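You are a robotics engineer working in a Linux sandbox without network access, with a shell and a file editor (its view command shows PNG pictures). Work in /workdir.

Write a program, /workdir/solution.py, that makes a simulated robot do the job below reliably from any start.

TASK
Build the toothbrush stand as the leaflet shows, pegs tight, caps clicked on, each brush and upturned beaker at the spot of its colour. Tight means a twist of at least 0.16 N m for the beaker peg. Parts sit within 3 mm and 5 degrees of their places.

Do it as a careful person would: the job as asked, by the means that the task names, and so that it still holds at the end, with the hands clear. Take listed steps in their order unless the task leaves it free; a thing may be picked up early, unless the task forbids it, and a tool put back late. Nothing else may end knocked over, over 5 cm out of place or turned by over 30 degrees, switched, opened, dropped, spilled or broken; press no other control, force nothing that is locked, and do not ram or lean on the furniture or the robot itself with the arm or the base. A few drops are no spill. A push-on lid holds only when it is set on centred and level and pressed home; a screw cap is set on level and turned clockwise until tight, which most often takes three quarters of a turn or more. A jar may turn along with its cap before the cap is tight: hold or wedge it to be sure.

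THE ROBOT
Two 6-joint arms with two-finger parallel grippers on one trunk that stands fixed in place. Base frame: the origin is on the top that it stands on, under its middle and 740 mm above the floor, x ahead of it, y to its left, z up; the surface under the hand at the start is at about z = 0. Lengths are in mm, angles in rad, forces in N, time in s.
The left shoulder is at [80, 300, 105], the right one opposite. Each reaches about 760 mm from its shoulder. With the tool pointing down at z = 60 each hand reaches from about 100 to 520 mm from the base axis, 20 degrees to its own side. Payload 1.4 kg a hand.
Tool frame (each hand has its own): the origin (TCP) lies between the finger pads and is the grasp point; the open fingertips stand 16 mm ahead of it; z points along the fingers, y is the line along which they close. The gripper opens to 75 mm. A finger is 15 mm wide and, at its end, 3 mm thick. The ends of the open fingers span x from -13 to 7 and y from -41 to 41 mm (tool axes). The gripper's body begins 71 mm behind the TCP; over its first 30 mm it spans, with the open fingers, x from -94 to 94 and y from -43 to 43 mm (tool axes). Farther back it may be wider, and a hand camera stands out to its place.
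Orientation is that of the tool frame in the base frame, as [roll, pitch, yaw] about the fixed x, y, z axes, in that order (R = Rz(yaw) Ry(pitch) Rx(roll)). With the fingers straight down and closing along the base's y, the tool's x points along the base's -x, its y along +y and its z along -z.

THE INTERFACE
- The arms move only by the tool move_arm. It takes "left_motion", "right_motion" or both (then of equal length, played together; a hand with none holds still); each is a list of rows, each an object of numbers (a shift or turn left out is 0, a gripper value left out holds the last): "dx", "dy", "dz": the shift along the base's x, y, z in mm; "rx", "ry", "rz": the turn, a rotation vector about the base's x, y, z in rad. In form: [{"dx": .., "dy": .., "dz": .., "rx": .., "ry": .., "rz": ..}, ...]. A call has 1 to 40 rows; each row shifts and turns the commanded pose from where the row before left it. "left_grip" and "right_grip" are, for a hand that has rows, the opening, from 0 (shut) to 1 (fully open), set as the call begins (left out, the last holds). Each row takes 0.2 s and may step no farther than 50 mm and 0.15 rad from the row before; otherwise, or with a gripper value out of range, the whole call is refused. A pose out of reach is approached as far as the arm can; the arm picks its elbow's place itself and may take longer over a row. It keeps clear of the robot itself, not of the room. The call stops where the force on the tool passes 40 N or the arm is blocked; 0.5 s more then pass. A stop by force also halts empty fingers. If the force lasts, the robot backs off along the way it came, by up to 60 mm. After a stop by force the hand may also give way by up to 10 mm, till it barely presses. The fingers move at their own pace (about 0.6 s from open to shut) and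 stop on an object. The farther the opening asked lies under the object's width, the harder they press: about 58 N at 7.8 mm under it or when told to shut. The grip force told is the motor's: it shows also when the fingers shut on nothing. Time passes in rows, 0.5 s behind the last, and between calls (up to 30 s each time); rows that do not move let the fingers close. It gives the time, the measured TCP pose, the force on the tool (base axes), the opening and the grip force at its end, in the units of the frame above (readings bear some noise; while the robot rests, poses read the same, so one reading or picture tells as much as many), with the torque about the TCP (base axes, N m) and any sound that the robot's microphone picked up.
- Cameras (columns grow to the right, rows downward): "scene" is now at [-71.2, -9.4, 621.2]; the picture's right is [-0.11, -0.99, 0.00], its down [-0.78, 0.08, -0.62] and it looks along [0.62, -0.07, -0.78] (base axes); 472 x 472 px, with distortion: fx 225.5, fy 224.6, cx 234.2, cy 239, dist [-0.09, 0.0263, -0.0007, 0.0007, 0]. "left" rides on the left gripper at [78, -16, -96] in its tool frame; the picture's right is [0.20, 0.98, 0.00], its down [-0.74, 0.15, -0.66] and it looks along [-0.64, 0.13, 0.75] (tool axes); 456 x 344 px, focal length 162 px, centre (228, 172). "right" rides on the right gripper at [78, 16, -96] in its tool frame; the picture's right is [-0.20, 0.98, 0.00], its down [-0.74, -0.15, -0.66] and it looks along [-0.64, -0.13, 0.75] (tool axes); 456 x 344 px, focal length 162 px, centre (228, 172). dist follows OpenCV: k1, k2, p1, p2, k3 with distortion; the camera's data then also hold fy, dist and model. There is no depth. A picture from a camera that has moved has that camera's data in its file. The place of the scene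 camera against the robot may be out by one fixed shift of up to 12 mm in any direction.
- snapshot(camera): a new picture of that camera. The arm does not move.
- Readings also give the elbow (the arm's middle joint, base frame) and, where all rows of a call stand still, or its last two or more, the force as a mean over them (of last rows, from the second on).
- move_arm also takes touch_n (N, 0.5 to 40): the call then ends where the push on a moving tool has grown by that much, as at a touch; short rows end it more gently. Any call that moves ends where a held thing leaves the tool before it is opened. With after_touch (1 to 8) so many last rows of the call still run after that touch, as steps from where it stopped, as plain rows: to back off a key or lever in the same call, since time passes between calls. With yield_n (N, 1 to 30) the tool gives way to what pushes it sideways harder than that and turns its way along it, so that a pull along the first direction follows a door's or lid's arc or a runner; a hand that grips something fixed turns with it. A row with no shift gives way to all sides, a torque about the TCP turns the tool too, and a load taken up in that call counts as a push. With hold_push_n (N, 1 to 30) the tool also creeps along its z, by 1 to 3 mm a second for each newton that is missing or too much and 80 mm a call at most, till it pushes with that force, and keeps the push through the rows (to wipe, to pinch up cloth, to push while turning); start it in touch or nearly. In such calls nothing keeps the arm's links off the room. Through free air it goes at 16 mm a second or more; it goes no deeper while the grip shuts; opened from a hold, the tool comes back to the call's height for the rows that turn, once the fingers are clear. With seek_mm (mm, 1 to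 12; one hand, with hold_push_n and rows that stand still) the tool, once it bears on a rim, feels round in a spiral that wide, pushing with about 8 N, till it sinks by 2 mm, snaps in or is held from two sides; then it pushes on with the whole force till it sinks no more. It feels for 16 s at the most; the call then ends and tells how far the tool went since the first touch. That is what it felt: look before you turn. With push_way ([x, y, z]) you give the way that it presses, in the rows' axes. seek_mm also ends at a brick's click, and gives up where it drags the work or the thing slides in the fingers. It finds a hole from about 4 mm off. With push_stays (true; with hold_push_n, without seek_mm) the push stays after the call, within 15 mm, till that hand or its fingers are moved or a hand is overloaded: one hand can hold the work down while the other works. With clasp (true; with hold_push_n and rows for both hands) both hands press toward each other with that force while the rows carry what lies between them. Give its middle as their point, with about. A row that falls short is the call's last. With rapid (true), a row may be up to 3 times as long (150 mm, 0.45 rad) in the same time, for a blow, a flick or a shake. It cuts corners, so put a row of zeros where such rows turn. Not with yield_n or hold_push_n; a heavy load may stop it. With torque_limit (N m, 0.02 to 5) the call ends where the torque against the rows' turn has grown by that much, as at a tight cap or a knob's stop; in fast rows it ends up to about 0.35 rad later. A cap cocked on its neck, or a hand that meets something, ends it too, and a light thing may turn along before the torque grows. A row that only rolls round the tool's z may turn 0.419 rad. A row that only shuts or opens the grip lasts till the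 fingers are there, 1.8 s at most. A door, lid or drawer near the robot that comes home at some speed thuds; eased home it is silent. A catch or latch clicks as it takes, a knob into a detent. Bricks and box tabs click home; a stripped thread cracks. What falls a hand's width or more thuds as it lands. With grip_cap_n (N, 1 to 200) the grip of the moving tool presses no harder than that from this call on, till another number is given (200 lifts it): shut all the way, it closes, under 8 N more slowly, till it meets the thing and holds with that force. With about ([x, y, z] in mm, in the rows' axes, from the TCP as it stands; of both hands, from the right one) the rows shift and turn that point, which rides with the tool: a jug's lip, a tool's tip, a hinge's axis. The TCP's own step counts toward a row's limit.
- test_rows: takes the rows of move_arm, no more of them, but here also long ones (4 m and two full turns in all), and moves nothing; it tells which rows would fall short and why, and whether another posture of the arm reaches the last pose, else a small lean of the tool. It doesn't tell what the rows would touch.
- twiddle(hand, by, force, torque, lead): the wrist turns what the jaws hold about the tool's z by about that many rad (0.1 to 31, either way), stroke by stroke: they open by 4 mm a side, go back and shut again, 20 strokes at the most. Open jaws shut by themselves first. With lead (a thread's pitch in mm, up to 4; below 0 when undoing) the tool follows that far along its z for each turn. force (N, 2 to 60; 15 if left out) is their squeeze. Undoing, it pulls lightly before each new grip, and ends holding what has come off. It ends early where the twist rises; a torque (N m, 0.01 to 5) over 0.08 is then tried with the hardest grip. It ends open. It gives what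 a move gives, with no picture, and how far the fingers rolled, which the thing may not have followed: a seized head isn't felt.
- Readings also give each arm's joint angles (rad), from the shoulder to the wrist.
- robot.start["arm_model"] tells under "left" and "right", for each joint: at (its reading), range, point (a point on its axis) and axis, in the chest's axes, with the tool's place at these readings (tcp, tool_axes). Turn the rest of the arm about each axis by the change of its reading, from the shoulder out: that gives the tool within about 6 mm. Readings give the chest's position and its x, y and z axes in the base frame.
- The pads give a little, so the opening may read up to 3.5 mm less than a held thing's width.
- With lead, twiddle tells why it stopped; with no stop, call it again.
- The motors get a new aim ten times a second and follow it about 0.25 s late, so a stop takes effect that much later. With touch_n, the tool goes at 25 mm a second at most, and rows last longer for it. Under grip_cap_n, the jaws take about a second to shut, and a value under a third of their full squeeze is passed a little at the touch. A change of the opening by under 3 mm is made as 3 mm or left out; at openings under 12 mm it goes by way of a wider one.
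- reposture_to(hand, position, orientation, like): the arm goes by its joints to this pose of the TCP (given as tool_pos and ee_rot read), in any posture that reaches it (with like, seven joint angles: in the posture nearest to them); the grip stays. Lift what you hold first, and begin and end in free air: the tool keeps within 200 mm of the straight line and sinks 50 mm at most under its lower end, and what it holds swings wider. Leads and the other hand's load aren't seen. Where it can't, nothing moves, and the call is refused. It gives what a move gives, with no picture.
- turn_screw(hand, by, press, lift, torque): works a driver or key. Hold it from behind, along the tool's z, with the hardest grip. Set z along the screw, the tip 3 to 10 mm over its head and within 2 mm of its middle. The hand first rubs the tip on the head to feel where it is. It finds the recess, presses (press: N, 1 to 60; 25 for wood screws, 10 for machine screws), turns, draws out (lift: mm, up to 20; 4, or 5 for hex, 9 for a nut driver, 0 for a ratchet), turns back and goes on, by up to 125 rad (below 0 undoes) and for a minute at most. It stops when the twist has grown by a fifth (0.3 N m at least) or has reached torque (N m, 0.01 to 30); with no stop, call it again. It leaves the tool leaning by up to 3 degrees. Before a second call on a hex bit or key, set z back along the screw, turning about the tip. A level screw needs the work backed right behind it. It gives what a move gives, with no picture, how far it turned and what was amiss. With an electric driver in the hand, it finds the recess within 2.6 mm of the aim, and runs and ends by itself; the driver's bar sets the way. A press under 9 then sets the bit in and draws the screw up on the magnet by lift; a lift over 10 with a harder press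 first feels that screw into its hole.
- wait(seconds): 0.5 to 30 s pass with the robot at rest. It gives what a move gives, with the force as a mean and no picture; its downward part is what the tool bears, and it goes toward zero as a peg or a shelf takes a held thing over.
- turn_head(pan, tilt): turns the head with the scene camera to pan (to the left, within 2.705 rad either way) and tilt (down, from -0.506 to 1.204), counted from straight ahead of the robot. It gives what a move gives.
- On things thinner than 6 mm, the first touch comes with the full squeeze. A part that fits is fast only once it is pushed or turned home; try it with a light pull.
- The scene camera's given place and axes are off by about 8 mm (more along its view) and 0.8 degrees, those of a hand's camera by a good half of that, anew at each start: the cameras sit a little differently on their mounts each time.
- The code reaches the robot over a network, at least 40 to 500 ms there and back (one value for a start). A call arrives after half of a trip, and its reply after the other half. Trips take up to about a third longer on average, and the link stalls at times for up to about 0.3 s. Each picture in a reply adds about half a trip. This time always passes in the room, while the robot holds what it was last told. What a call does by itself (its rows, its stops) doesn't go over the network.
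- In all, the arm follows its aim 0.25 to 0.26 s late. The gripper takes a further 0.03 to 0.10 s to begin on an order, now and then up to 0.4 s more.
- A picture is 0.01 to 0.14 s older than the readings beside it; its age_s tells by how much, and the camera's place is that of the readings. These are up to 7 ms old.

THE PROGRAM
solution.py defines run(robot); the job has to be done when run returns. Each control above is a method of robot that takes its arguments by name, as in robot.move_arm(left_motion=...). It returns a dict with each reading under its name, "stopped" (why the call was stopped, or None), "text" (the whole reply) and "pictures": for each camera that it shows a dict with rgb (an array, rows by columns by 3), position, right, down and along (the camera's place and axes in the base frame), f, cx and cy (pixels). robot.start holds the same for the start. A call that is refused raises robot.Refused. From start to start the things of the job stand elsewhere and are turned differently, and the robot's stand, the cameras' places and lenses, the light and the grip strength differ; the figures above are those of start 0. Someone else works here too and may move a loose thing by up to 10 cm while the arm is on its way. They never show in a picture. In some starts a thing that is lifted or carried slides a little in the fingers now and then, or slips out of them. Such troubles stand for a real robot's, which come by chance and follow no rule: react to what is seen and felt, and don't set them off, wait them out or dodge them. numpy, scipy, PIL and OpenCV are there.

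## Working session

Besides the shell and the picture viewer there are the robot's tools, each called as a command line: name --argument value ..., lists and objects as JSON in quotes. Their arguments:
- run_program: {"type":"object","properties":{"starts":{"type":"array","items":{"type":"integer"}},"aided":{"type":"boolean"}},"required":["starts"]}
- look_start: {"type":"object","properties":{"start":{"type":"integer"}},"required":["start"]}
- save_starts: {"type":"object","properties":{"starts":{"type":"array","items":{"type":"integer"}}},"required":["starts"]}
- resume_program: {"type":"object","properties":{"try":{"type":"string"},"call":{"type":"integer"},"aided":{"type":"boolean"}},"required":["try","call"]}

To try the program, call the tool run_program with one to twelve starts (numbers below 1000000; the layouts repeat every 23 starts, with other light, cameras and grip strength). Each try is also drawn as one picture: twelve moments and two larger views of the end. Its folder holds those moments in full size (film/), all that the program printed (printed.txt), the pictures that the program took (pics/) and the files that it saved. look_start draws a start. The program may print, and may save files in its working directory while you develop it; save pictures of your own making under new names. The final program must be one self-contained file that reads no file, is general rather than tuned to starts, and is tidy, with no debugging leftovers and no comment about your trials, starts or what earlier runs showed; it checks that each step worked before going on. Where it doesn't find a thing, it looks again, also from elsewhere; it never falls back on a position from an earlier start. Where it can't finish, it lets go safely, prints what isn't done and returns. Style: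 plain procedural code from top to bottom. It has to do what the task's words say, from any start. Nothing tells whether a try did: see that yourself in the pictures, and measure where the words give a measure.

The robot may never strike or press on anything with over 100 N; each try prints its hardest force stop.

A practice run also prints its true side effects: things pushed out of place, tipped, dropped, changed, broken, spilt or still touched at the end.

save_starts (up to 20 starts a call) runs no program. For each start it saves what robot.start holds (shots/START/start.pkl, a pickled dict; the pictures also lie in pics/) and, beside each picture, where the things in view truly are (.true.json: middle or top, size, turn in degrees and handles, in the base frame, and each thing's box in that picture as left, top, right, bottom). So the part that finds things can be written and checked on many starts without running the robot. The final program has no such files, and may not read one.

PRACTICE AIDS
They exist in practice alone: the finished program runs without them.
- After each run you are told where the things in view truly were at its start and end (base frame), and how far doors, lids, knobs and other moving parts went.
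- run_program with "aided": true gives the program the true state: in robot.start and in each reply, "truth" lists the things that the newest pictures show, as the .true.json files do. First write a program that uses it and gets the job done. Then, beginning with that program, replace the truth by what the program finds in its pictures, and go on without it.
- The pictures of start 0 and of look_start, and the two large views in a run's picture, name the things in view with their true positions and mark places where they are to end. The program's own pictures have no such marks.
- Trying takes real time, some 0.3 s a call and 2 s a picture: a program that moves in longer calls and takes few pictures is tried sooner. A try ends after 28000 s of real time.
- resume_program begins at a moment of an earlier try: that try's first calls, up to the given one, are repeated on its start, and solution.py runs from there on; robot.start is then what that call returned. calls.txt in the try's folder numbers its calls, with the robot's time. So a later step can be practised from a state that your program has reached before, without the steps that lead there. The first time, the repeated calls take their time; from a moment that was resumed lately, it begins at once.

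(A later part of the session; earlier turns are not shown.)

```bash
cd /workdir; for s in 3 5; do echo "=== $s"; cat runs/013_start$s/printed.txt | cut -c1-150 | grep -v held; done
```

```text
=== 3
back 525.3690633926346
== checkpoint 14 t=24 cpu=4
 move dish white right tilt -15 cost 7.3 [258. -60.  15.]
    settle 2.14 [-2.4 -3.8  2.2 -9.2 -2.9  0.4]
    settle 2.11 [-1.  -2.5 -0.6 -5.5 -0.9  2.2]
    gap 31.1 56.9
    peck0 [ 0.3 -1.3  6.9 -0.6 -4.9 -8. ] [-5  1 -3 -2 -3  3] [1. 0. 5.]
    peck1 [ 0.8 -1.2  7.1 -0.5 -1.8 -5.1] [-3  4 -7  1 -1  2] [3. 3. 7.]
    peck2 [-6.1  0.1  4.  -1.1 22.1  0.9] [-2 -1 11  8 13  0] [1. 2. 4.]
    peck3 [-3.9  0.5  4.4  0.6 12.3 -3.4] [-2 -2  8  5  6  2] [1. 2. 4.]
    peck4 [-0.5  0.2  7.   0.7  4.4 -2.9] [ 0  3 -3  4  1  3] [2. 3. 7.]
    peck5 [-0.2  0.5  6.6  1.6  2.4 -3.2] [ 0  2 -2  3 -1  3] [3. 4. 8.]
    peck6 [ 0.4  0.1  6.5  6.3 -1.6 -2.5] [-2  3 -6  4 -6 -1] [2. 4. 8.]
    peck7 [-1.5 -0.1  6.7  5.4  4.3 -6.3] [-5  3 -3  6 -3  1] [2. 4. 8.]
    land [-1.5 -1.9  6.8  7.6 -4.6 -3. ] [-11  -1   0   0  -7 -10] [ 1. -0.  4.]
    rub0 [  0.8  -1.5   6.6  -3.2  -7.3 -10.1] [-5  0 -3 -4 -2  5] [-1. -2.  2.]
    rub0 [-1.6  0.6  6.4 13.5 -1.9 -2.5] [ -7  -1   1   4 -11  -7] [-0. -1.  1.]
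    rub0 [-1.6 -0.   5.6 10.3  3.8  4.5] [ -4   2  -1   6  -4 -10] [-0. -2.  0.]
    rub0 [-2.1 -0.9  5.8  7.5  2.3  0.2] [-7  0  1  4 -3 -8] [-1. -2.  2.]
    land [ 1.4  0.9  7.1  4.3 -1.2 -5.8] [ 1  5 -9  5 -6  5] [1. 0. 4.]
    rub1 [ 1.3 -1.9  6.8 -3.2 -3.  -3.7] [-3  4 -9  0  1  1] [2. 3. 5.]
    rub1 [  1.   -1.    6.6   1.5  -7.5 -24.9] [ -8   4 -10   2  -9  15] [2. 2. 4.]
    rub1 [ 0.8 -2.1  6.5  2.9 -8.6 -8.3] [-8  2 -7 -1 -7 -1] [2. 3. 5.]
    rub1 [  0.3  -0.6   6.8   2.6  -3.5 -18.6] [-6  4 -7  3 -7 11] [2. 4. 5.]
    land [-1.2 -2.9  6.8  3.5  0.4 -5.2] [-10   5  -8   4  -1  -6] [2. 3. 5.]
    rub2 [  0.1  -1.    6.3  -0.2  -6.7 -23.5] [-8  1 -4 -1 -7 14] [2. 0. 5.]
    rub2 [-0.7 -1.4  6.3 -2.2 -6.4 -9.5] [-7 -4  4 -6 -2  3] [-0. -2.  3.]
    rub2 [  0.1  -0.    5.9  -2.3  -8.2 -10.2] [-3 -6  6 -7 -4  7] [ 0. -1.  3.]
    rub2 [-0.9 -3.4  6.  -6.5 -6.2 -3.2] [-8 -5  4 -9  3 -4] [-2. -1.  3.]
    entry -1 -1 [  2.4   1.8   6.8  73.9 -35.7   4.6] [-28   9 -24  20 -72 -52] [ 1. -0.  4.]
    drag [  0.9  -0.8   6.4  67.5 -28.8   0.2] [-32  13 -27  22 -63 -49] [-1. -0.  0.]
    flat [  0.8  -1.    6.5  16.8 -12.7  -4. ] [-11   2  -8   2 -19 -12] [1. 3. 6.]
    home [  2.2   0.4   5.8  13.9 -19.5  -1.1] [ -6  -4  -1  -5 -20 -10] [0. 0. 6.]
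    entry -1 1 [  0.5  -2.9   6.5 -66.1 -23.2  -5.5] [ 13 -43  56 -64  40  29] [3. 5. 1.]
    drag [ -1.5   0.    4.6 -49.2 -19.8  -5.5] [ 11 -44  60 -55  27  24] [ 0. -1. -2.]
    flat [-1.8  0.4  0.5 -0.1 -0.8  0.1] [-2 -7 11 -5  0 -2] [-2. -4.  1.]
    home [-0.9 -0.2  0.4 -1.2 -2.9 -0.1] [-2 -6  8 -6  0 -2] [-1. -3.  3.]
    entry -1 1 [  0.9  -2.5   6.7 -68.3 -26.9  -0.1] [ 15 -48  62 -69  40  26] [3. 5. 0.]
    drag [ -1.6  -0.1   5.1 -53.  -17.5  -5.7] [ 13 -44  60 -55  31  27] [1. 1. 0.]
    flat [-1.8  0.6  0.  -6.3 -6.3 -1.5] [  0 -15  21 -15   2   2] [-2. -4.  0.]
    home [-0.7  0.2  0.2 -2.5 -8.8 -2. ] [ -2 -11  14 -12  -2  -1] [-3. -5.  1.]
    seen [  0.5  -0.1   0.4  -3.2 -13.    0.7] [ -1 -12  12 -14  -4  -3] [-3. -5.  1.]
  placed dish [ 0.53   0.152  0.114  0.016 -0.004  0.002]
== checkpoint 91 t=161 cpu=8
 move post wood left tilt 0 cost 5.7 [259.  26.   8.]
    settle 1.90 [-0.4  3.   0.9  4.4 -7.9  3. ]
    settle 0.99 [-2.8  2.3 -2.5 -1.1 -7.8 -1. ]
    gap 17.5 57.4
    peck0 [ 0.2  0.3  5.6 -2.8  0.2  0.7] [ 2  4 -6  3  2  1] [ 1. -2.  2.]
    peck1 [-0.1  0.1  7.2 -4.3  1.8 -0.4] [ 2  5 -7  6  2  2] [ 0. -1.  1.]
    peck2 [-1.6 -1.  12.9 -4.1  8.2 -1.3] [-1  4 -4  9 -1  1] [ 2. -4.  9.]
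    peck3 [ 0.1  0.9 10.   0.3  3.1  0.5] [ 1  6 -8  5 -2  0] [-1. -0.  2.]
    peck4 [ 0.1  1.1 10.8 -3.  -0.7  1. ] [ 4  5 -7  3  3  3] [-1.  0.  2.]
    peck5 [ 0.5  1.3 11.5 -5.5 -1.6  0.2] [  5   8 -11   5   5   5] [ 0. -1.  5.]
    peck6 [ 0.3  0.5 11.6 -3.6  1.1  1.9] [ 2  6 -9  6  2  0] [ 2. -2.  5.]
    peck7 [-0.2 -0.8 12.4 -2.   4.8 -1.3] [-2  4 -5  6 -1 -1] [ 2. -4.  7.]
    land [-2.4  1.1 12.3 -4.1  7.6  5.2] [ 6  7 -8 10 -1  1] [ 0. -2.  5.]
    rub0 [-0.7 -0.1 12.4 -4.5  3.3  9.9] [ 3  5 -7  7  2 -7] [ 1. -1.  2.]
    rub0 [-1.4  1.8 12.5  2.3  5.  12.6] [ 4  4 -6  4 -5 -8] [0. 0. 2.]
    rub0 [ 1.9 -1.4 12.3 -8.3 -4.7  2.1] [ 0  5 -7  4  9 -2] [ 1. -2.  2.]
    rub0 [-1.  -0.1 12.  -5.   4.1  2.1] [ 3  5 -6  8  2  0] [-1.  1. -1.]
    land [-2.8 -1.7 12.  -9.3  9.9  1. ] [ 2  4 -4 13  2  1] [ 2. -4.  6.]
    rub1 [-1.  -2.  12.2 -8.6  4.6 -6.8] [-1  3 -4  9  4  6] [-1.  2.  2.]
    rub1 [ 1.2  2.9 12.  -0.9 -6.6 -7.1] [ 6  4 -8 -2  5 13] [ 0. -0.  3.]
    rub1 [ -1.4  -0.4   9.7  -9.1   3.1 -11. ] [ 3  4 -5  9  5 15] [-1.  3. -2.]
    rub1 [  0.7   0.6   8.  -10.3  -3.1  16.7] [  9  10 -14   8  10  -8] [-0.  2.  0.]
    land [-0.1  2.4 12.3 -4.7  2.8  4.1] [  7  13 -18  10   2   3] [-1. -2.  4.]
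    rub2 [ -0.7  -1.1  12.2 -12.6   1.9  -0.2] [ 4  7 -9 11  9  5] [ 4. -3.  6.]
    rub2 [ 2.1  0.8 11.4 -5.6 -5.6 -9.4] [  3   7 -11   3   8  12] [ 1. -2.  6.]
    rub2 [-2.7 -0.2 11.9 -8.3 11.1 -6.2] [  3   9 -10  15   0   9] [ 2. -2.  4.]
    rub2 [  1.9  -0.1  11.2 -10.3  -6.7   3.8] [  5   7 -11   5  12   1] [1. 2. 4.]
    press3 [ 0.5 -0.4 -0.7 -7.9 -0.9  2.4] [ 3  6 -9  6  7  1] [0. 1. 2.]
    press10 [ 0.4 -0.3 -1.1 -7.8  0.1 -0.3] [ 3  7 -9  7  6  3] [ 0. -1. 10.]
    press20 [ 0.9 -1.1 -1.7 -8.7  2.9 -0.1] [  0  10 -14  11   5   0] [-0.  1. 18.]
    press3 [-0.3  0.7 -0.7 -8.4  1.3  6. ] [  6   9 -12   9   6   0] [-1.  2.  2.]
    seen [ 0.1  0.1 -1.1 -5.9  2.   3.6] [  3   7 -10   8   4  -1] [-1.  2.  2.]
  placed post [ 0.145  0.113 -0.627 -0.004 -0.005  0.002]
== checkpoint 154 t=276 cpu=12
Traceback (most recent call last):
  File "solution.py", line 1596, in run
    _run(Counted(robot, 0))
    ~~~~^^^^^^^^^^^^^^^^^^^
  File "solution.py", line 1521, in run
    build()
    ~~~~~^^
  File "solution.py", line 1474, in build
    make(choose(tasks_of(step)))
    ~~~~^^^^^^^^^^^^^^^^^^^^^^^^
  File "solution.py", line 1614, in make
    raise SystemExit
SystemExit

END t=276 cpu=12
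=== 5
back 556.2251626913223
== checkpoint 14 t=26 cpu=4
 move dish white left tilt -7 cost 7.2 [256. -59.  14.]
    settle 3.71 [-0.9  3.4  6.3  4.7 -1.5 -2.2]
    settle 3.01 [ -0.8   2.5 -10.8  -2.6  -0.3   1.4]
    gap 31.1 58.3
    peck0 [-1.6  0.9  5.9  2.4  2.8 -1.2] [-2  4 -8  2  3  0] [ 2. -8.  9.]
    peck1 [ 1.6 -0.3  5.8  4.5 -4.1  2.2] [3 1 0 5 2 1] [ 0. -2.  4.]
    peck2 [-1.6  0.5  6.1 -0.4  4.7 -1.2] [-2  1 -3 -3  2 -1] [ 1. -5.  6.]
    peck3 [ 1.  -0.7  3.3 -0.3 -4.2 -1.1] [ 1  2 -2  4 -2  2] [ 0. -6.  6.]
    peck4 [  2.1   0.6   5.6  -3.8 -11.    2.3] [-2  1  2  6 -8 -5] [ 2. -6.  8.]
    peck5 [-0.5  0.1  5.1  4.6 -2.3 -0. ] [  1   8 -14   9   3   1] [ 1. -4.  6.]
    peck6 [-0.2 -0.7  0.7  9.9  0.2  2.8] [  5   8 -14  10   9   3] [ 0. -5.  4.]
    peck7 [-0.7 -0.6  3.7  1.8 -0.2  1.8] [  1   6 -11   5   2   0] [ 3. -6.  8.]
    land [  4.9  -0.9   3.6  -1.7 -19.1   2.9] [  3   2   3  12 -10  -1] [ 3. -7.  5.]
    rub0 [  2.7  -1.6   3.5  -6.4 -10.3   5.1] [  2   0   3   4 -10  -4] [-1.  2.  1.]
    rub0 [  1.9   0.2   3.   -8.8 -10.3   7.5] [ -2  -1   4   2 -11 -11] [-0.  1.  1.]
    rub0 [  2.6  -1.    3.3  -9.8 -11.3  11.7] [  0   0   3   3 -12 -13] [-2.  4. -0.]
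    rub0 [-1.5 -0.7  4.1 -1.6  5.8 -3.5] [ 0  0 -2 -4  1  4] [-1.  4. -0.]
    land [  1.3   1.1   6.   -3.2 -17.4   0.2] [ -5  12 -17  19 -10  -6] [ 2. -8.  7.]
    rub1 [ 0.7  0.4  6.2 -5.9 -6.2  2.5] [-3  0  1  2 -7 -6] [ 1. -2.  4.]
    rub1 [ 0.3 -1.4  6.1 -7.4 -3.5  7.3] [ 1  3 -5  2 -8 -7] [-1.  1.  2.]
    rub1 [-0.6  0.8  3.5  1.7  0.4  7.3] [ 0  3 -5  2  2 -8] [ 2. -2.  4.]
    rub1 [ 0.4  0.   3.4 -2.5 -4.2  6.2] [-1  3 -4  4 -3 -7] [ 1. -2.  3.]
    land [ -1.    0.3   5.2  12.2 -10.4   4.3] [  2  25 -41  31   7  -2] [ 3. -7.  7.]
    rub2 [ 0.2 -0.5  1.2  8.9  0.7  8. ] [ 6  6 -9  7  8 -2] [-1.  0.  2.]
    rub2 [-0.8 -0.2  1.  -1.4 -0.2  9.3] [ 0  5 -8  3 -1 -9] [-0.  1.  2.]
    rub2 [-1.1  0.6  1.1  2.1  1.6  5.1] [-1  3 -6  2  3 -5] [ 1. -3.  3.]
    rub2 [ 0.2 -0.3  1.4 -0.5 -8.5  6.3] [  0  10 -16  13  -4  -7] [-1.  0.  3.]
    entry 1 1 [  2.4  -0.5   6.4 -64.2   9.5   4.5] [-19 -57  95 -74 -53 -27] [ 3. -7.  3.]
    drag [  3.5   0.6   6.3 -58.4   4.6   1.5] [-19 -55  94 -68 -50 -24] [-0.  2.  0.]
    flat [  4.4   0.2   4.7 -11.  -16.3   5.5] [ -3  -7  15   1 -16  -9] [-0.  3.  0.]
    home [  3.2  -0.6   4.1 -10.7 -11.9   8.1] [ -1  -4  10   0 -14 -10] [-2.  3.  2.]
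    entry 1 -1 [-5.7  0.3  5.8 66.5 38.1 -3.6] [ 25  20 -39  16  75  33] [ 4. -8.  3.]
    drag [-4.1 -0.4  5.7 65.2 33.1 -7. ] [ 26  20 -38  19  71  38] [-1. -2.  1.]
    flat [-3.4 -0.4  3.9 -1.2 14.6 -4.4] [ -1  -2   1 -12   5   4] [-2. -2.  3.]
    home [-4.8 -0.2  3.5 -4.1 18.4 -4. ] [ -3  -3   0 -16   4   1] [ 1. -3.  5.]
    entry -1 1 [ -1.4  -3.4   6.8 -75.8 -20.7   1.6] [-26  -3   9 -18 -75 -34] [ 1. -2.  4.]
    drag [ -2.6  -2.8   6.  -70.4 -13.6   3.3] [-25  -4   9 -22 -67 -34] [2. 1. 2.]
    flat [ -2.6  -2.2   5.8 -29.1   5.1   0.8] [ -8  -6   8 -20 -24 -11] [1. 0. 6.]
    home [ -1.9  -2.1   5.7 -28.1   3.    1.3] [ -7  -6   9 -18 -23 -11] [-1.  2.  4.]
    seen [ -0.5  -2.5   6.2 -27.2   1.8  -1.6] [ -6 -11  17 -20 -24  -6] [-1.  2.  4.]
  placed dish [-0.848  0.494  2.771 -0.055  0.014 -0.013]
== checkpoint 96 t=189 cpu=8
 move post wood left tilt 0 cost 5.7 [255.  27.   7.]
    settle 2.89 [ 3.2 -4.8  2.8  6.3 -2.6  1.5]
    settle 2.99 [ 2.6 -6.1 -1.4  6.3 -2.6  2.9]
    gap 17.6 57.5
    peck0 [ 0.9 -0.3 11.3 -0.9  1.4 -2.5] [-2  4 -6  3  0  0] [-0. -1.  5.]
    peck1 [ 1.  -0.4 11.5 -0.1 -0.8 -1.8] [-2  1 -2  0  1  0] [ 0. -2.  6.]
    peck2 [ 1.1 -0.  11.5  2.  -0.5 -4. ] [-3  2 -3 -1 -1  1] [ 0. -1.  4.]
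    peck3 [ 0.5 -0.   8.9  2.7  1.6 -0. ] [-3  2 -2  0 -3 -3] [ 0. -1.  2.]
    peck4 [ 0.8 -0.2  9.7  3.3  1.2  2.1] [-3  2 -2  0 -3 -6] [ 1. -1.  1.]
    peck5 [ 1.9 -0.2 12.6  2.2 -3.3 -1.8] [-3  1 -2 -3  0 -2] [ 0. -2.  6.]
    peck6 [-0.1  0.5  9.  -4.1 -2.8 -1.2] [ 4  1 -1  0  5  6] [-1. -1.  2.]
    peck7 [-0.7 -1.4 12.6 -2.6  3.6  1.3] [-2  0  0  4  0 -3] [ 2. -4.  8.]
    land [ 3.7  2.9 13.1  1.1 -7.7 -3.2] [  3  10 -15  -2   3   6] [-1. -1.  3.]
    rub0 [ -4.8  -4.9  12.9 -14.4  19.7  13.6] [ -2   5  -3  22   2 -15] [ 1. -2.  4.]
    rub0 [-3.9 -3.5 12.8 -9.6 15.6  9.4] [ -1   3  -1  16   0 -11] [-0. -1.  4.]
    rub0 [-3.5 -0.8 12.9  2.8 15.8  8. ] [ -3   2  -1  10 -11 -11] [-0.  1.  3.]
    rub0 [  6.    1.8  12.8  12.9 -10.9   0.6] [ -8   4  -8 -12  -5  -8] [ 1. -1.  3.]
    land [-0.6  3.7 12.5  5.8 -2.9 -4.8] [ 6 -1  1 -6 -3 11] [ 0. -1.  4.]
    rub1 [ -0.6  -7.7  13.  -16.8   7.   11.1] [ -8   1   1  13  11 -19] [1. 0. 2.]
    rub1 [-1.4 -2.5 13.  -4.3  7.5 -3.6] [-4  1  0  7  0 -1] [ 1. -3.  6.]
    rub1 [-0.7 -0.5 12.6  0.2  5.8 -1.6] [-2  3 -3  5 -3 -1] [ 0. -1.  2.]
    rub1 [  1.4   1.4  12.1   1.5   0.  -14.4] [-1  6 -8  2 -1 13] [ 1. -0.  4.]
    land [ 0.5 -1.5 12.7  6.7 -3.2  0. ] [-7 -9 12 -9 -4 -7] [-0.  0.  1.]
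    rub2 [ 0.6  0.5 11.8  5.1  3.5  2. ] [-4  4 -5  1 -6 -5] [ 2. -4.  5.]
    rub2 [-0.2 -0.6  8.6 -2.   7.3 -5.3] [-3  7 -9  9 -2  2] [-0.  3. -1.]
    rub2 [  1.5  -1.2   6.4  -5.1   4.8 -12.8] [ -5  10 -14  10   2   8] [-1.  1. -1.]
    rub2 [ -0.7   0.3   6.4  -7.9   9.3 -13.6] [  1  13 -16  15   2  15] [-2.  1.  0.]
    press3 [ 0.9 -0.6 -0.4 -4.3  5.3  1.1] [ -2  10 -14  10   1  -3] [ 1. -1.  3.]
    press10 [ 0.4  0.4 -1.2 -5.6  4.7  0.2] [  2  11 -15  10   2   2] [ 2. -1. 10.]
    press20 [ 1.3 -1.  -2.3 -2.1  0.4 -0.1] [-3  4 -6  3  2 -3] [-1.  2. 17.]
    press3 [ 1.3 -1.  -0.2  2.1  1.4 -3.4] [-6  2 -3  1 -2 -3] [-0.  0.  3.]
    seen [ 0.1  0.  -0.   3.3 -0.7 -1.8] [-2 -3  4 -3 -2  0] [-0.  0.  3.]
  placed post [ 0.253 -0.283  0.485 -0.003 -0.005  0.   ]
== checkpoint 160 t=315 cpu=11
Traceback (most recent call last):
  File "solution.py", line 1596, in run
    _run(Counted(robot, 0))
    ~~~~^^^^^^^^^^^^^^^^^^^
  File "solution.py", line 1521, in run
    build()
    ~~~~~^^
  File "solution.py", line 1474, in build
    make(choose(tasks_of(step)))
    ~~~~^^^^^^^^^^^^^^^^^^^^^^^^
  File "solution.py", line 1614, in make
    raise SystemExit
SystemExit

END t=315 cpu=11
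```

```bash
cd /workdir; cat dev/st.py; for s in 0 3; do grep -n "look\|moved\|shifted" runs/012_start$s/printed.txt | cut -c1-200 | head -34; done
```

```text
"""st.py run n1 n2 ...: replays saved studies and draws the overlay after each"""
from h import *
S=load()
def restore(f):
    import __main__
    st,(cam,pic),first=pickle.load(open(f,'rb'))
    S.world.__dict__.update(st)
    for t in S.world.things:
        t.kind=S.KINDS[t.name];t.solids,t.points=t.kind.solids,t.kind.points
    cov=S.world.covariance.copy();err=[a.errors.copy() for a in S.world.arms]
    v=S.view_of(cam,pic);S.world.covariance=cov
    for a,e in zip(S.world.arms,err): a.errors=e
    return v,first
if __name__=='__main__':
    A=dict(a.split('=') for a in sys.argv[2:] if '=' in a);ims=[]
    sc=int(A.get('sc',2));x0,y0,x1,y1=map(int,A.get('crop','60,0,400,240').split(','))
    for n in [a for a in sys.argv[2:] if '=' not in a]:
        v,first=restore('/workdir/runs/%s/st_%04d.pkl'%(sys.argv[1],int(n)))
        if 'pre' not in A: S.study(v,first)
        im=overlay(S,v,sc) if 'raw' not in A else cv2.resize(v.rgb.astype(np.uint8),None,fx=sc,fy=sc,interpolation=cv2.INTER_CUBIC)
        im=im[y0*sc:y1*sc,x0*sc:x1*sc].copy();cv2.putText(im,n,(4,14),0,.5,(255,255,255));ims.append(im)
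    c=int(A.get('cols',2));ims+=[ims[0]*0]*(-len(ims)%c)
    cv2.imwrite('/workdir/v/st.png',np.vstack([np.hstack(ims[i:i+c]) for i in range(0,len(ims),c)])[...,::-1])
1:#0  look scene foot8/0 leaf9/3 rack8/5 hold7/1 brid9/0 dish8/0 beak9/2 beak10/1 peg8/0 cap10/0 cap10/0
2:#3  look scene foot8/0 leaf9/1 rack8/0 hold7/0 brid9/0 dish9/0 beak9/0 beak10/0 peg9/0 cap10/0 cap10/0
4:#6  look scene foot8/0 leaf9/1 rack8/0 hold7/0 brid9/0 dish9/0 beak10/0 beak10/0 peg8/0 cap10/0 cap10/0
5:#8  look left foot8/2 hold7/0 post8/1 dish10/0 cap10/0
6:#10  look left foot9/1 hold8/1 post10/1 post9/0 dish8/0 peg8/1 cap10/0
7:#12  look left foot8/0 post10/1 peg7/1 cap10/0 cap10/0
8:#14  look left foot8/1 hold7/0 post10/1 brid9/0 dish9/0 beak10/0
9:#15  look scene foot8/0 leaf9/1 rack8/0 brid8/0 beak10/0 beak10/0 peg!5/1 cap10/0 cap10/0
10:#18  look right foot9/0 rack8/0 post10/0 brid9/1 beak10/0 beak10/1
11:#20  look right foot8/1 brid9/1 cap!6/0
12:#22  look right foot8/2 hold8/1 post9/1 post8/0 dish9/1 cap10/0 cap8/0
13:#24  look right foot9/1 leaf10/0 hold9/0 post8/0 post!5/0 brid9/1 cap7/0 cap8/0
14:#25  look scene foot8/0 leaf9/1 rack7/0 hold9/0 post8/0 post9/0 brid8/0 dish9/0 beak10/0 beak10/0 peg8/0 peg8/1 cap10/0 cap10/0
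15:#27  look right rack7/1 beak10/1 beak10/0
16:#28  look scene foot8/0 leaf9/1 rack8/0 hold9/0 post8/0 post8/0 brid9/0 dish9/0 beak10/0 beak10/0 peg9/0 peg8/1 cap10/0 cap10/0
17:#30  look right rack7/1 brus7/0 brus6/1 brid10/1 beak9/1
18:#31  look scene foot8/0 leaf9/1 rack9/0 hold8/0 post7/0 post8/0 brus7/0 brus8/0 brid9/0 dish9/0 beak10/0 beak10/0 peg8/0 peg9/0 cap10/0 cap10/0
19:#33  look right rack9/1 brus8/1 brus7/1 brid10/1 beak10/1
20:#34  look scene foot8/0 leaf9/1 rack8/0 hold8/0 post9/0 post8/0 brus6/0 brus7/0 brid9/0 dish9/0 beak10/0 beak10/0 peg8/0 peg10/0 cap10/0 cap10/0
21:#36  look right rack7/1 brus6/0 brus8/0 brid10/0 beak10/1
22:#37  look scene foot8/0 leaf9/1 rack9/0 hold8/0 post7/0 post8/0 brus6/0 brus7/0 brid9/0 dish9/0 beak10/0 beak10/0 peg8/0 peg10/0 cap10/0 cap10/0
23:#39  look right rack8/0 brus6/0 brus6/0 beak10/0
24:#40  look scene foot8/0 leaf9/1 rack9/0 hold8/0 post8/0 post8/0 brus6/0 brus6/0 brid9/0 dish9/0 beak10/0 beak10/0 peg8/0 peg9/0 cap10/0 cap10/0
25:#42  look right rack7/0 brus8/1 brus7/1 brid10/1 beak10/1
26:#43  look scene foot8/0 leaf9/1 rack8/0 hold8/0 post8/0 post9/0 brus6/0 brus6/0 brid9/0 dish9/0 beak10/0 beak10/0 peg8/0 peg9/0 cap10/0 cap10/0
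27:#45    shifted brush [ 0.87  0.74  0.03 -0.   -0.    0.04]
28:  look right rack8/0 brus6/0 brus7/0 brid10/1 beak10/2
29:#46  look scene foot8/0 leaf9/1 rack9/0 hold8/0 post8/0 post8/0 brus6/0 brus6/0 brid9/0 dish9/0 beak10/0 beak10/0 peg8/0 peg8/0 cap10/0 cap10/0
30:#48  look right rack7/1 brus6/0 brus6/0 beak10/1
31:#49  look scene foot8/0 leaf9/1 rack9/0 hold7/0 post8/0 post8/0 brus6/0 brus7/0 brid9/0 dish9/0 beak10/0 beak10/0 peg8/0 peg8/0 cap10/0 cap10/0
32:#51  look right rack7/1 brus7/0 brus8/1 brid10/1 beak10/0
33:#52  look scene foot8/0 leaf9/1 rack9/0 hold9/0 post9/0 post8/0 brus6/0 brus8/0 brid9/0 dish9/0 beak10/0 beak10/0 peg8/0 peg10/0 cap10/0 cap10/0
34:#54  look right foot9/1 rack8/1 brus7/0 brus7/1 beak10/1
35:#55  look scene foot8/0 leaf9/1 rack8/0 hold8/0 post8/0 post9/0 brus6/0 brus7/0 brid9/0 dish9/0 beak10/0 beak10/0 peg8/0 peg8/0 cap10/0 cap10/0
1:#0  look scene foot9/0 leaf8/4 rack8/3 hold7/3 brid9/1 dish8/0 beak10/1 peg8/1 cap10/0 cap10/0
2:#3  look scene foot9/0 leaf8/1 rack8/1 hold6/0 brid9/0 dish8/0 beak9/0 peg9/0 peg7/3 cap10/0 cap10/0
4:#6  look scene foot9/0 leaf8/1 rack8/0 hold7/0 brid9/0 dish8/0 beak9/0 beak10/0 peg9/0 peg7/0 cap10/0 cap10/0
5:#8  look left foot9/1 hold7/1 post10/0 dish8/1 beak10/1 peg9/4 peg9/0 cap10/1
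6:#10  look left foot9/2 hold6/0 post9/0 dish10/0 peg7/0 cap10/0 cap10/0
7:#12  look left foot8/1 post10/0 dish9/0 beak10/0
8:#14  look left foot9/1 hold9/1 post10/0 dish10/1 beak10/0
9:#15  look scene foot9/1 leaf8/1 rack8/0 brid9/0 dish8/0 beak10/0 beak10/0
10:#18    shifted beaker [ 4.26 -5.74 -0.62 -0.05 -0.05 -0.  ]
11:  look right foot9/0 rack8/1 brid9/0 dish9/0 beak9/0 beak6/3
12:#20    shifted beaker [-2.07  1.21  0.49 -0.02  0.01  0.  ]
13:  look right foot8/1 leaf9/1 brid9/1 dish9/0 beak7/1 cap!7/0
14:#22  look right foot9/2 rack7/1 brus7/1 brus7/0 brus7/1 brid9/1 dish8/0 cap!7/0 cap10/0
15:#24  look right foot9/1 rack8/0 hold8/1 post10/0 post9/0 brid9/0 dish9/0 beak9/0 beak6/5
16:#25  look scene foot9/0 leaf9/1 rack8/0 hold8/0 post9/0 post10/0 brus!4/0 brus6/0 dish8/0 beak10/0 beak9/0 peg7/0 peg8/0 cap10/0 cap10/0
17:#27  look right foot9/1 rack8/2 brus!4/1 brus!5/1 brus7/2 brid9/0
18:#28  look scene foot9/0 leaf8/1 rack9/0 hold8/0 post9/0 post10/0 brus6/0 brid9/0 dish8/0 beak10/0 beak10/0 peg8/0 peg8/0 cap10/0 cap10/0
19:#30  look right rack8/2 brus6/1 brus7/1 brus6/0 beak10/2
20:#31  look scene foot9/0 leaf8/1 rack8/0 hold8/0 post9/0 post9/0 brus!4/0 brus!5/0 brus8/0 brid9/0 dish8/0 beak10/0 beak10/0 peg8/0 peg9/0 cap10/0 cap10/0
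21:#33  look right leaf10/0 rack9/1 brus6/1 brus6/3 brus7/1 beak9/1
22:#34  look scene foot9/0 leaf8/1 rack9/0 hold8/0 post9/0 post10/0 brus!3/0 brus6/0 brid9/0 dish8/0 beak10/0 beak9/0 peg8/0 peg8/0 cap10/0 cap10/0
23:#36  look right foot10/1 leaf10/1 rack8/1 brus6/0 brus7/0 brus6/0 beak7/0
24:#37  look scene foot9/0 leaf8/1 rack9/0 hold8/0 post9/0 post10/0 brus!3/0 brus6/0 brus7/0 brid9/0 dish8/0 beak10/0 beak10/0 peg8/0 peg10/0 cap10/0 cap10/0
25:#39  look right leaf10/1 rack9/0 brus6/0 brus7/0 brus7/0 beak10/0
26:#40  look scene foot9/0 leaf8/1 rack9/0 hold7/0 post9/0 post10/0 brus6/0 brid9/0 dish8/0 beak10/0 beak9/0 peg8/0 peg9/0 cap10/0 cap10/0
27:#42  look right rack7/1 brus!4/0 brus6/1 brus7/1 brid9/0
28:#43  look scene foot9/0 leaf8/1 rack9/0 hold8/0 post8/0 post10/0 brus!4/0 brus6/0 brus7/0 brid9/0 dish8/0 beak10/0 beak10/0 peg8/0 peg8/0 cap10/0 cap10/0
29:#45  look right foot8/0 rack8/1 brus!5/0 brus6/1 brus8/0 brid10/1
30:#46  look scene foot9/0 leaf8/2 rack9/0 hold8/0 post8/0 post10/0 brus!6/0 brus6/0 brus8/0 brid9/0 dish8/0 beak10/0 beak10/0 peg7/0 peg10/0 cap10/0 cap10/0
31:#48  look right rack8/1 brus!4/0 brus6/0 brus6/0 brid9/1
32:#49  look scene foot9/0 leaf8/1 rack9/0 hold8/0 post8/0 post10/0 brus!4/0 brus6/0 brus7/0 brid9/0 dish8/0 beak10/0 beak10/0 peg8/0 peg10/0 cap10/0 cap10/0
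33:#51  look right rack8/0 brus!4/1 brus!5/1 brus7/1 brid10/0
34:#52  look scene foot9/0 leaf8/1 rack9/0 hold8/0 post9/0 post10/0 brus!3/0 brus6/0 brus7/0 brid9/0 dish8/0 beak10/0 beak10/0 peg8/0 peg10/0 cap10/0 cap10/0
35:#54  look right rack8/1 brus!4/0 brus6/1 brus7/1 brid10/0 beak9/0
```

```bash
cd /workdir/dev; cat h.py; export OMP_NUM_THREADS=1; python st.py 012_start0 30 33 36 42 sc=3 crop=100,0,360,180 >/dev/null; cp ../v/st.png ../v/a.png; python st.py 012_start0 30 33 36 42 sc=3 crop=100,0,360,180 raw=1 >/dev/null
```

```text
import sys,glob,pickle,json,time,numpy as np,cv2
sys.path.insert(0,'/workdir/dev')
from mont import mont,snaps
np.set_printoptions(precision=2,suppress=True,linewidth=200)
def source(): return ''.join(open(f).read() for f in sorted(glob.glob('/workdir/src/*.py')))
def load():
    import types
    m=types.ModuleType('sol');open('/tmp/sol_cat.py','w').write(source());exec(compile(source(),'/tmp/sol_cat.py','exec'),m.__dict__);return m
def overlay(m,view,sc=2,balls=False,crop=None):
    im=cv2.resize(view.rgb.astype(np.uint8),None,fx=sc,fy=sc,interpolation=cv2.INTER_CUBIC);s=m.stage(view)
    for t,p in s.things:
        if t.paint is None or t.name in('mast','pedestal'): continue
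        e=m.visible_edges(view,s,t,p)
        if not len(e.pixels): continue
        off,f=m.match_edges(view,t.paint,e,1.5)
        for uv,o,k in zip(e.pixels,off,f): cv2.circle(im,tuple(map(int,np.round((uv+.5)*sc-.5))),1 if sc>2 else 0,(0,255,0) if k and abs(o)<.8 else (255,0,0),-1)
    if balls:
        for c,r in zip(s.centres,s.radii):
            if c[2]>30: cv2.circle(im,tuple(map(int,(m.pixels_of(view,c)+.5)*sc)),int(r/np.linalg.norm(c)*view.focal[0]*sc*np.linalg.norm(c)/c[2]),(255,255,0),1)
    return im[:int(crop*sc)] if crop else im
```

View /workdir/v/a.png

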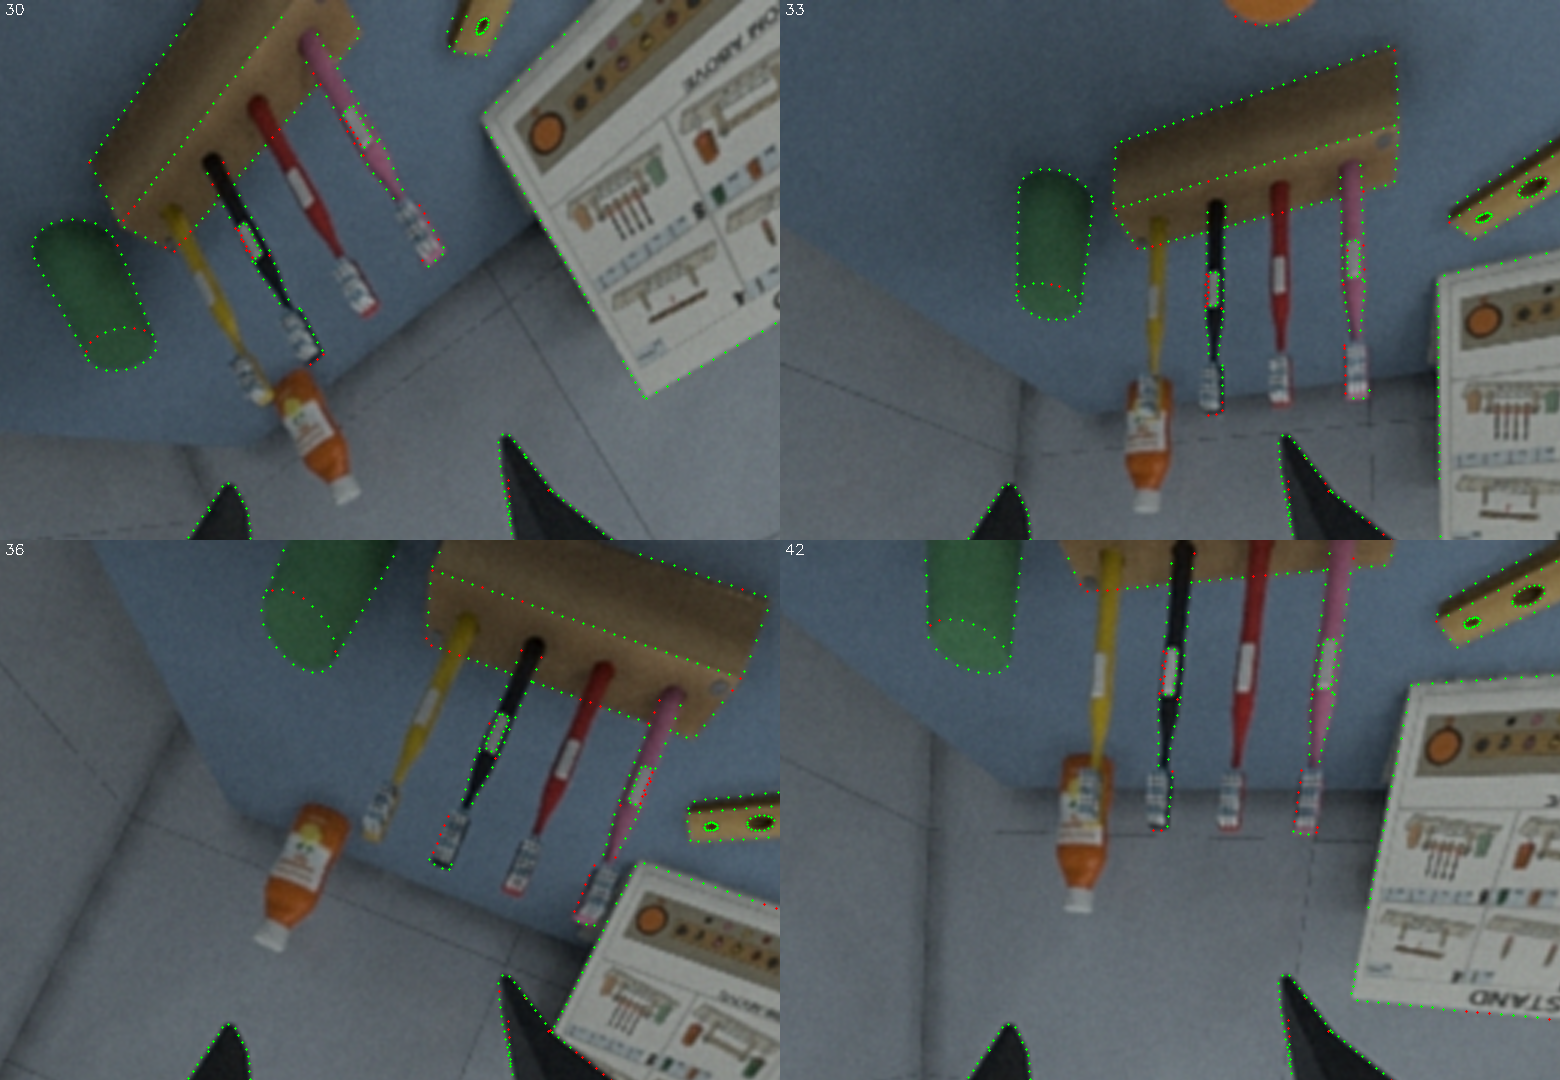

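View /workdir/v/st.png

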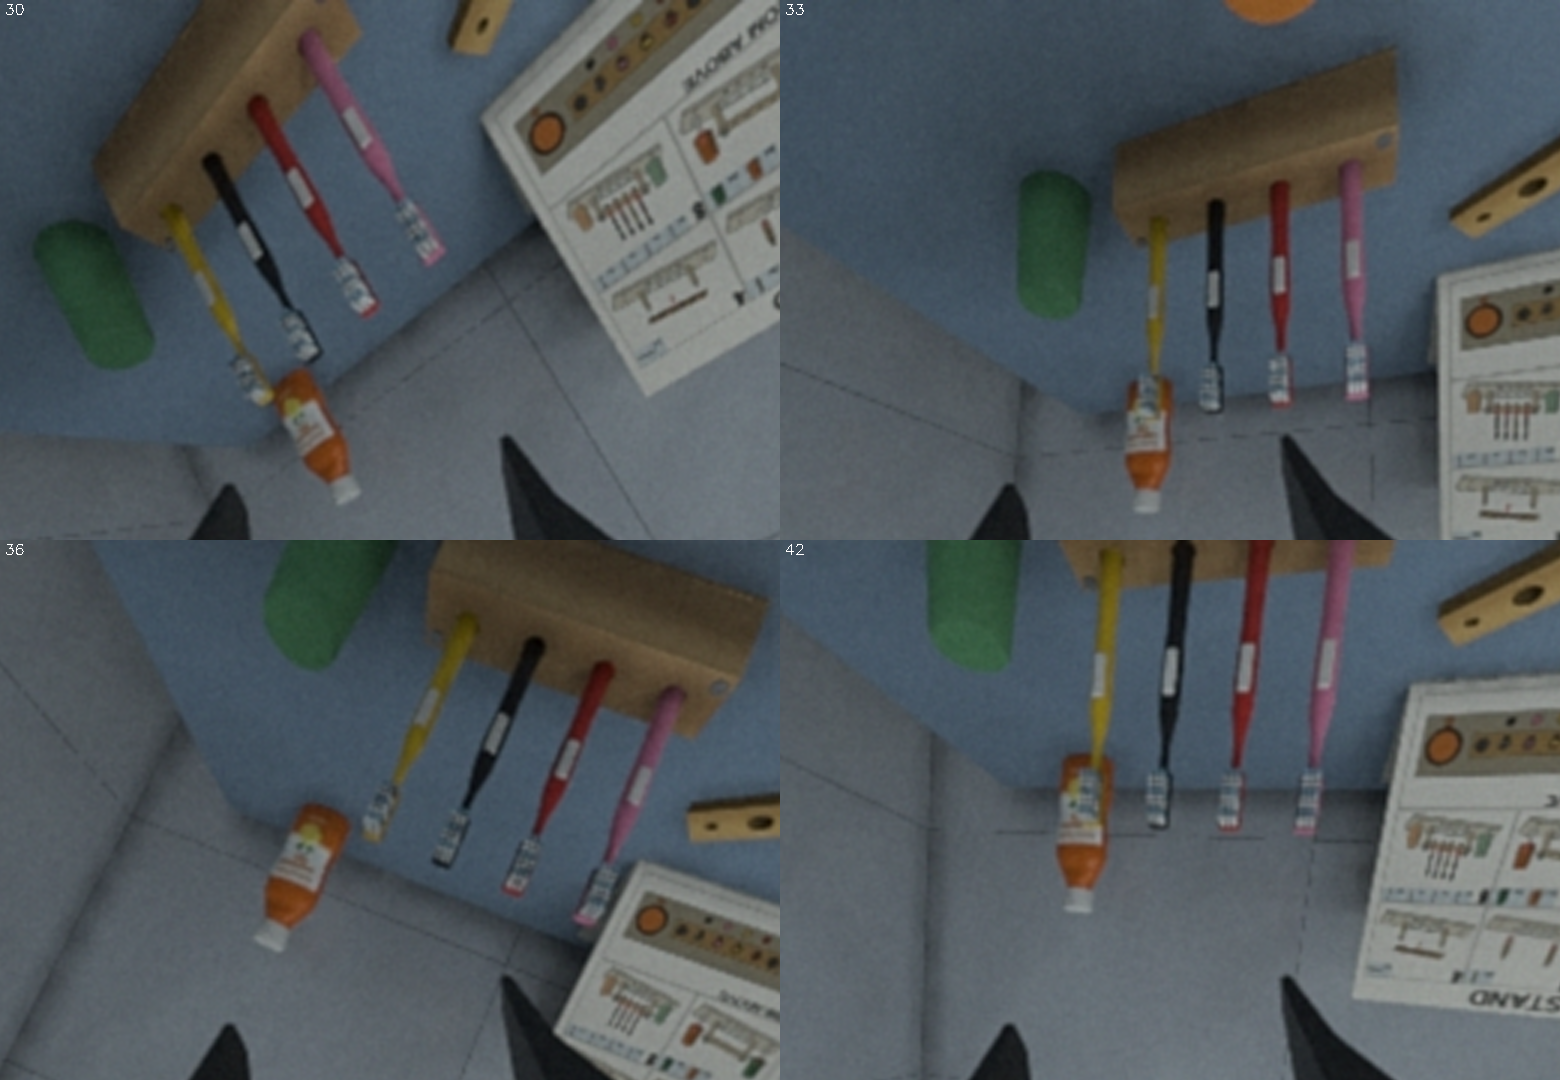

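```bash
cd /workdir/dev; cat > t10.py <<'E'
from st import *
for run,n in (('012_start0',33),('012_start0',42),('012_start3',36),('012_start5',30),('012_start1',30)):
  fs=sorted(glob.glob('/workdir/runs/%s/st_*.pkl'%run))
  for f in fs:
    if int(f[-8:-4])>=n-10:
      v,first=restore(f)
      rack=S.named('rack')[0]
      if not v.arm or v.arm.side!='right': continue
      toe=S.inv(S.eye_of(v)[0])
      P=S.carry(toe@rack.pose,[(x,0,80) for x in (-60,-20,20,60)])
      px=S.pixels_of(v,P)
      if (px<10).any() or (px[:,0]>440).any() or (px[:,1]>170).any() or P[:,2].max()>350 or int(f[-8:-4])<n: continue
      print(f,P[:,2].round())
      d=S.unit(px[1]-px[0])
      for p in px:
        line=p+np.arange(-3,3.1,1)[:,None]*d
        c=S.lookup(v.colours.astype(np.float32),line[None])[0]
        print('  '.join('%.2f,%.2f,%.1f'%tuple(x) for x in c))
      break
E
OMP_NUM_THREADS=1 python t10.py
```

```text
/workdir/runs/012_start0/st_0033.pkl [278. 293. 307. 322.]
0.46,-0.29,0.2  0.54,-0.35,0.1  0.57,-0.39,0.1  0.57,-0.39,0.0  0.55,-0.38,-0.1  0.46,-0.31,-0.1  0.31,-0.19,-0.0
0.66,-0.32,-0.3  1.08,-0.48,-0.5  1.35,-0.56,-0.6  1.36,-0.55,-0.7  1.16,-0.55,-0.7  0.73,-0.32,-0.5  0.33,-0.13,-0.1
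0.01,-0.00,-0.5  -0.01,0.00,-1.1  0.15,-0.02,-1.4  0.18,-0.06,-1.5  0.11,-0.00,-1.2  0.07,0.01,-0.7  0.06,-0.01,-0.2
0.81,0.18,-0.1  1.32,0.37,-0.2  1.63,0.50,-0.3  1.52,0.46,-0.3  1.14,0.30,-0.3  0.61,0.11,-0.1  0.21,0.01,-0.0
/workdir/runs/012_start0/st_0042.pkl [242. 251. 259. 268.]
0.31,-0.17,0.1  0.44,-0.27,0.1  0.53,-0.34,0.1  0.56,-0.37,0.1  0.56,-0.39,0.0  0.57,-0.39,-0.1  0.54,-0.37,-0.2
0.32,-0.16,-0.0  0.72,-0.32,-0.3  1.17,-0.47,-0.5  1.35,-0.51,-0.6  1.37,-0.51,-0.6  1.32,-0.49,-0.7  1.08,-0.51,-0.8
0.03,-0.02,-0.1  -0.03,-0.02,-0.7  -0.04,-0.04,-1.3  0.17,-0.04,-1.3  0.16,-0.04,-1.3  0.08,-0.00,-1.3  0.01,-0.02,-1.1
0.48,0.06,-0.0  0.94,0.20,-0.1  1.45,0.41,-0.2  1.72,0.54,-0.2  1.69,0.53,-0.2  1.44,0.41,-0.2  0.95,0.22,-0.2
/workdir/runs/012_start3/st_0039.pkl [252. 284. 315. 346.]
0.47,-0.31,0.2  0.51,-0.34,0.2  0.52,-0.36,0.1  0.52,-0.37,0.1  0.53,-0.36,0.1  0.53,-0.35,0.1  0.54,-0.33,0.0
0.94,-0.37,-0.4  1.20,-0.46,-0.5  1.36,-0.50,-0.6  1.40,-0.51,-0.6  1.39,-0.49,-0.5  1.31,-0.42,-0.5  1.13,-0.33,-0.4
0.11,-0.03,-0.7  0.12,-0.03,-1.0  0.22,-0.03,-1.2  0.33,-0.05,-1.3  0.45,-0.03,-1.2  0.53,-0.01,-1.0  0.49,-0.01,-0.7
1.34,0.37,-0.2  1.47,0.42,-0.3  1.35,0.36,-0.3  1.02,0.23,-0.2  0.65,0.10,-0.1  0.35,0.02,-0.1  0.16,-0.00,-0.1
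/workdir/runs/012_start5/st_0030.pkl [272. 279. 285. 292.]
0.40,-0.25,0.1  0.50,-0.32,0.1  0.54,-0.35,0.1  0.54,-0.36,0.0  0.53,-0.36,-0.1  0.47,-0.32,-0.2  0.30,-0.20,-0.1
0.77,-0.33,-0.3  1.21,-0.48,-0.6  1.42,-0.52,-0.7  1.44,-0.54,-0.7  1.32,-0.53,-0.8  0.88,-0.39,-0.6  0.40,-0.18,-0.2
0.06,-0.02,-0.5  0.09,-0.07,-1.1  0.21,-0.07,-1.3  0.27,-0.04,-1.3  0.19,-0.05,-1.3  0.08,-0.03,-1.1  0.06,-0.01,-0.5
0.62,0.11,-0.2  1.16,0.29,-0.3  1.57,0.47,-0.3  1.72,0.54,-0.4  1.61,0.49,-0.3  1.23,0.32,-0.3  0.72,0.14,-0.2
```

```bash
cd /workdir/dev; cat > t10.py <<'E'
from st import *
for n in (33,36,42):
  v,first=restore('/workdir/runs/012_start0/st_%04d.pkl'%n)
  rack=S.named('rack')[0];foot=S.named('foot')[0]
  S.track(rack,v)
  print([ (b.paint,None if b.pose is None else S.carry(S.inv(rack.pose),b.pose[:3,3]).round()) for b in S.named('brush')])
  for b in S.named('brush')[:2]:
    for x in (-60,-20,20,60):
      pose=S.pose_of(foot.pose[:3,:3],S.carry(rack.pose,[x,0,4]))
      s=S.fit(v,S.stage(v),b,S.inv(S.eye_of(v)[0])@pose,S.doubt_of(pose,1,.5,.03,.1))
      if s and s.quality>.2:
        good=s.found&(np.abs(s.offsets)<.8);z=s.edges.points[:,2];mk=s.edges.mark
        print(n,b.paint,x,'q%.2f n%d share%.2f sur%.1f'%(s.quality,s.count,s.share,s.surprise),['%d/%d'%(good[k].sum(),k.sum()) for k in ((z<119)&~mk,mk,(z>119)&(z<154.4),z>=154.4)],np.median(s.offsets[(z<119)&~mk]).round(2))
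E
OMP_NUM_THREADS=1 python t10.py
```

```text
[('red', None), ('yellow', None), ('pink', array([-60.,   0.,   4.])), ('dark', array([20.,  1.,  4.]))]
33 red -20 q0.52 n30 share0.67 sur0.4 ['14/21', '4/16', '10/10', '0/9'] -0.05
33 yellow 60 q0.43 n25 share0.68 sur0.4 ['14/20', '3/16', '6/11', '0/9'] -0.02
[('red', None), ('yellow', None), ('pink', array([-60.,   0.,   4.])), ('dark', array([20.,  1.,  4.]))]
36 red -20 q0.48 n28 share0.67 sur0.2 ['13/19', '4/16', '10/10', '0/11'] -0.13
36 yellow 60 q0.48 n27 share0.67 sur0.7 ['11/18', '4/16', '10/10', '0/10'] -0.27
[('red', None), ('yellow', None), ('pink', array([-60.,   0.,   4.])), ('dark', array([20.,  1.,  4.]))]
42 red -20 q0.53 n32 share0.67 sur0.2 ['15/22', '4/16', '12/12', '0/9'] -0.05
42 yellow 60 q0.53 n31 share0.67 sur0.8 ['12/20', '6/16', '11/11', '0/9'] -0.2
```

```bash
cd /workdir/dev; export OMP_NUM_THREADS=1; grep -n "shifted\|moved" ../runs/01[123]_start*/printed.txt ../runs/013*/log.txt | cut -c1-150; python st.py 012_start3 18 20 24 36 sc=2 crop=0,0,456,240 pre=1 >/dev/null
```

```text
../runs/011_start1/printed.txt:17:Refused: row 1 steps farther than a row can; nothing moved
../runs/012_start0/printed.txt:27:#45    shifted brush [ 0.87  0.74  0.03 -0.   -0.    0.04]
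../runs/012_start1/printed.txt:44:#56    shifted dish [-0.6   0.08  0.27  0.    0.05  0.  ]
../runs/012_start1/printed.txt:65:#73    shifted dish [-1.77  0.14  0.95  0.01  0.12  0.  ]
../runs/012_start1/printed.txt:127:#131    shifted post [  1.9    2.45 -14.49   0.06  -0.05   0.01]
../runs/012_start3/printed.txt:10:#18    shifted beaker [ 4.26 -5.74 -0.62 -0.05 -0.05 -0.  ]
../runs/012_start3/printed.txt:12:#20    shifted beaker [-2.07  1.21  0.49 -0.02  0.01  0.  ]
../runs/012_start5/printed.txt:42:#60    shifted dish [ 0.58  0.01 -0.29  0.   -0.04 -0.  ]
../runs/012_start5/printed.txt:63:#77    shifted dish [ 0.77  0.03 -0.15 -0.   -0.04 -0.  ]
../runs/012_start5/printed.txt:87:#100    shifted dish [ 0.08  0.68 -0.05  0.02 -0.    0.  ]
../runs/012_start5/printed.txt:132:#139    shifted peg [-0.07  1.28 -1.14  0.03  0.   -0.  ]
../runs/012_start5/printed.txt:140:#147    shifted dish [-3.19 -1.42 -1.7  -0.07  0.04  0.  ]
../runs/012_start5/printed.txt:147:#152    shifted post [ 2.13 -8.68  1.53 -0.1  -0.03 -0.  ]
../runs/012_start5/printed.txt:180:#183    shifted bridge [-1.21  0.02  0.88  0.    0.12 -0.  ]
../runs/012_start5/printed.txt:199:#198    shifted bridge [-1.46  0.09  0.94  0.01  0.14  0.  ]
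../runs/012_start5/printed.txt:203:#202    shifted brush [ 0.67 -2.24 -0.23 -0.02 -0.01 -0.01]
../runs/013_start0/log.txt:50:#59    shifted dish [-0.46  0.15  0.3   0.01  0.03  0.  ]
../runs/013_start0/log.txt:54:#67    shifted dish [ 0.72 -0.03 -0.17  0.   -0.04  0.  ]
../runs/013_start1/log.txt:51:#67    shifted dish [ 0.66  0.02 -0.2  -0.   -0.04 -0.  ]
../runs/013_start1/log.txt:63:#88    shifted dish [-0.32 -0.08  0.11 -0.    0.03 -0.  ]
../runs/013_start5/log.txt:34:#35    shifted dish [ 0.6   0.22  0.61  0.   -0.04  0.  ]
../runs/013_start5/log.txt:42:#44    shifted dish [-0.74 -0.24 -0.44 -0.01  0.04  0.  ]
../runs/013_start5/log.txt:48:#54    shifted dish [ 0.63  0.07  0.52  0.   -0.04 -0.  ]
../runs/013_start5/log.txt:52:#62    shifted dish [ 0.56 -0.18  0.5  -0.01 -0.03 -0.  ]
../runs/013_start5/log.txt:64:#86    shifted dish [-0.6   0.06 -0.22  0.    0.03  0.  ]
```

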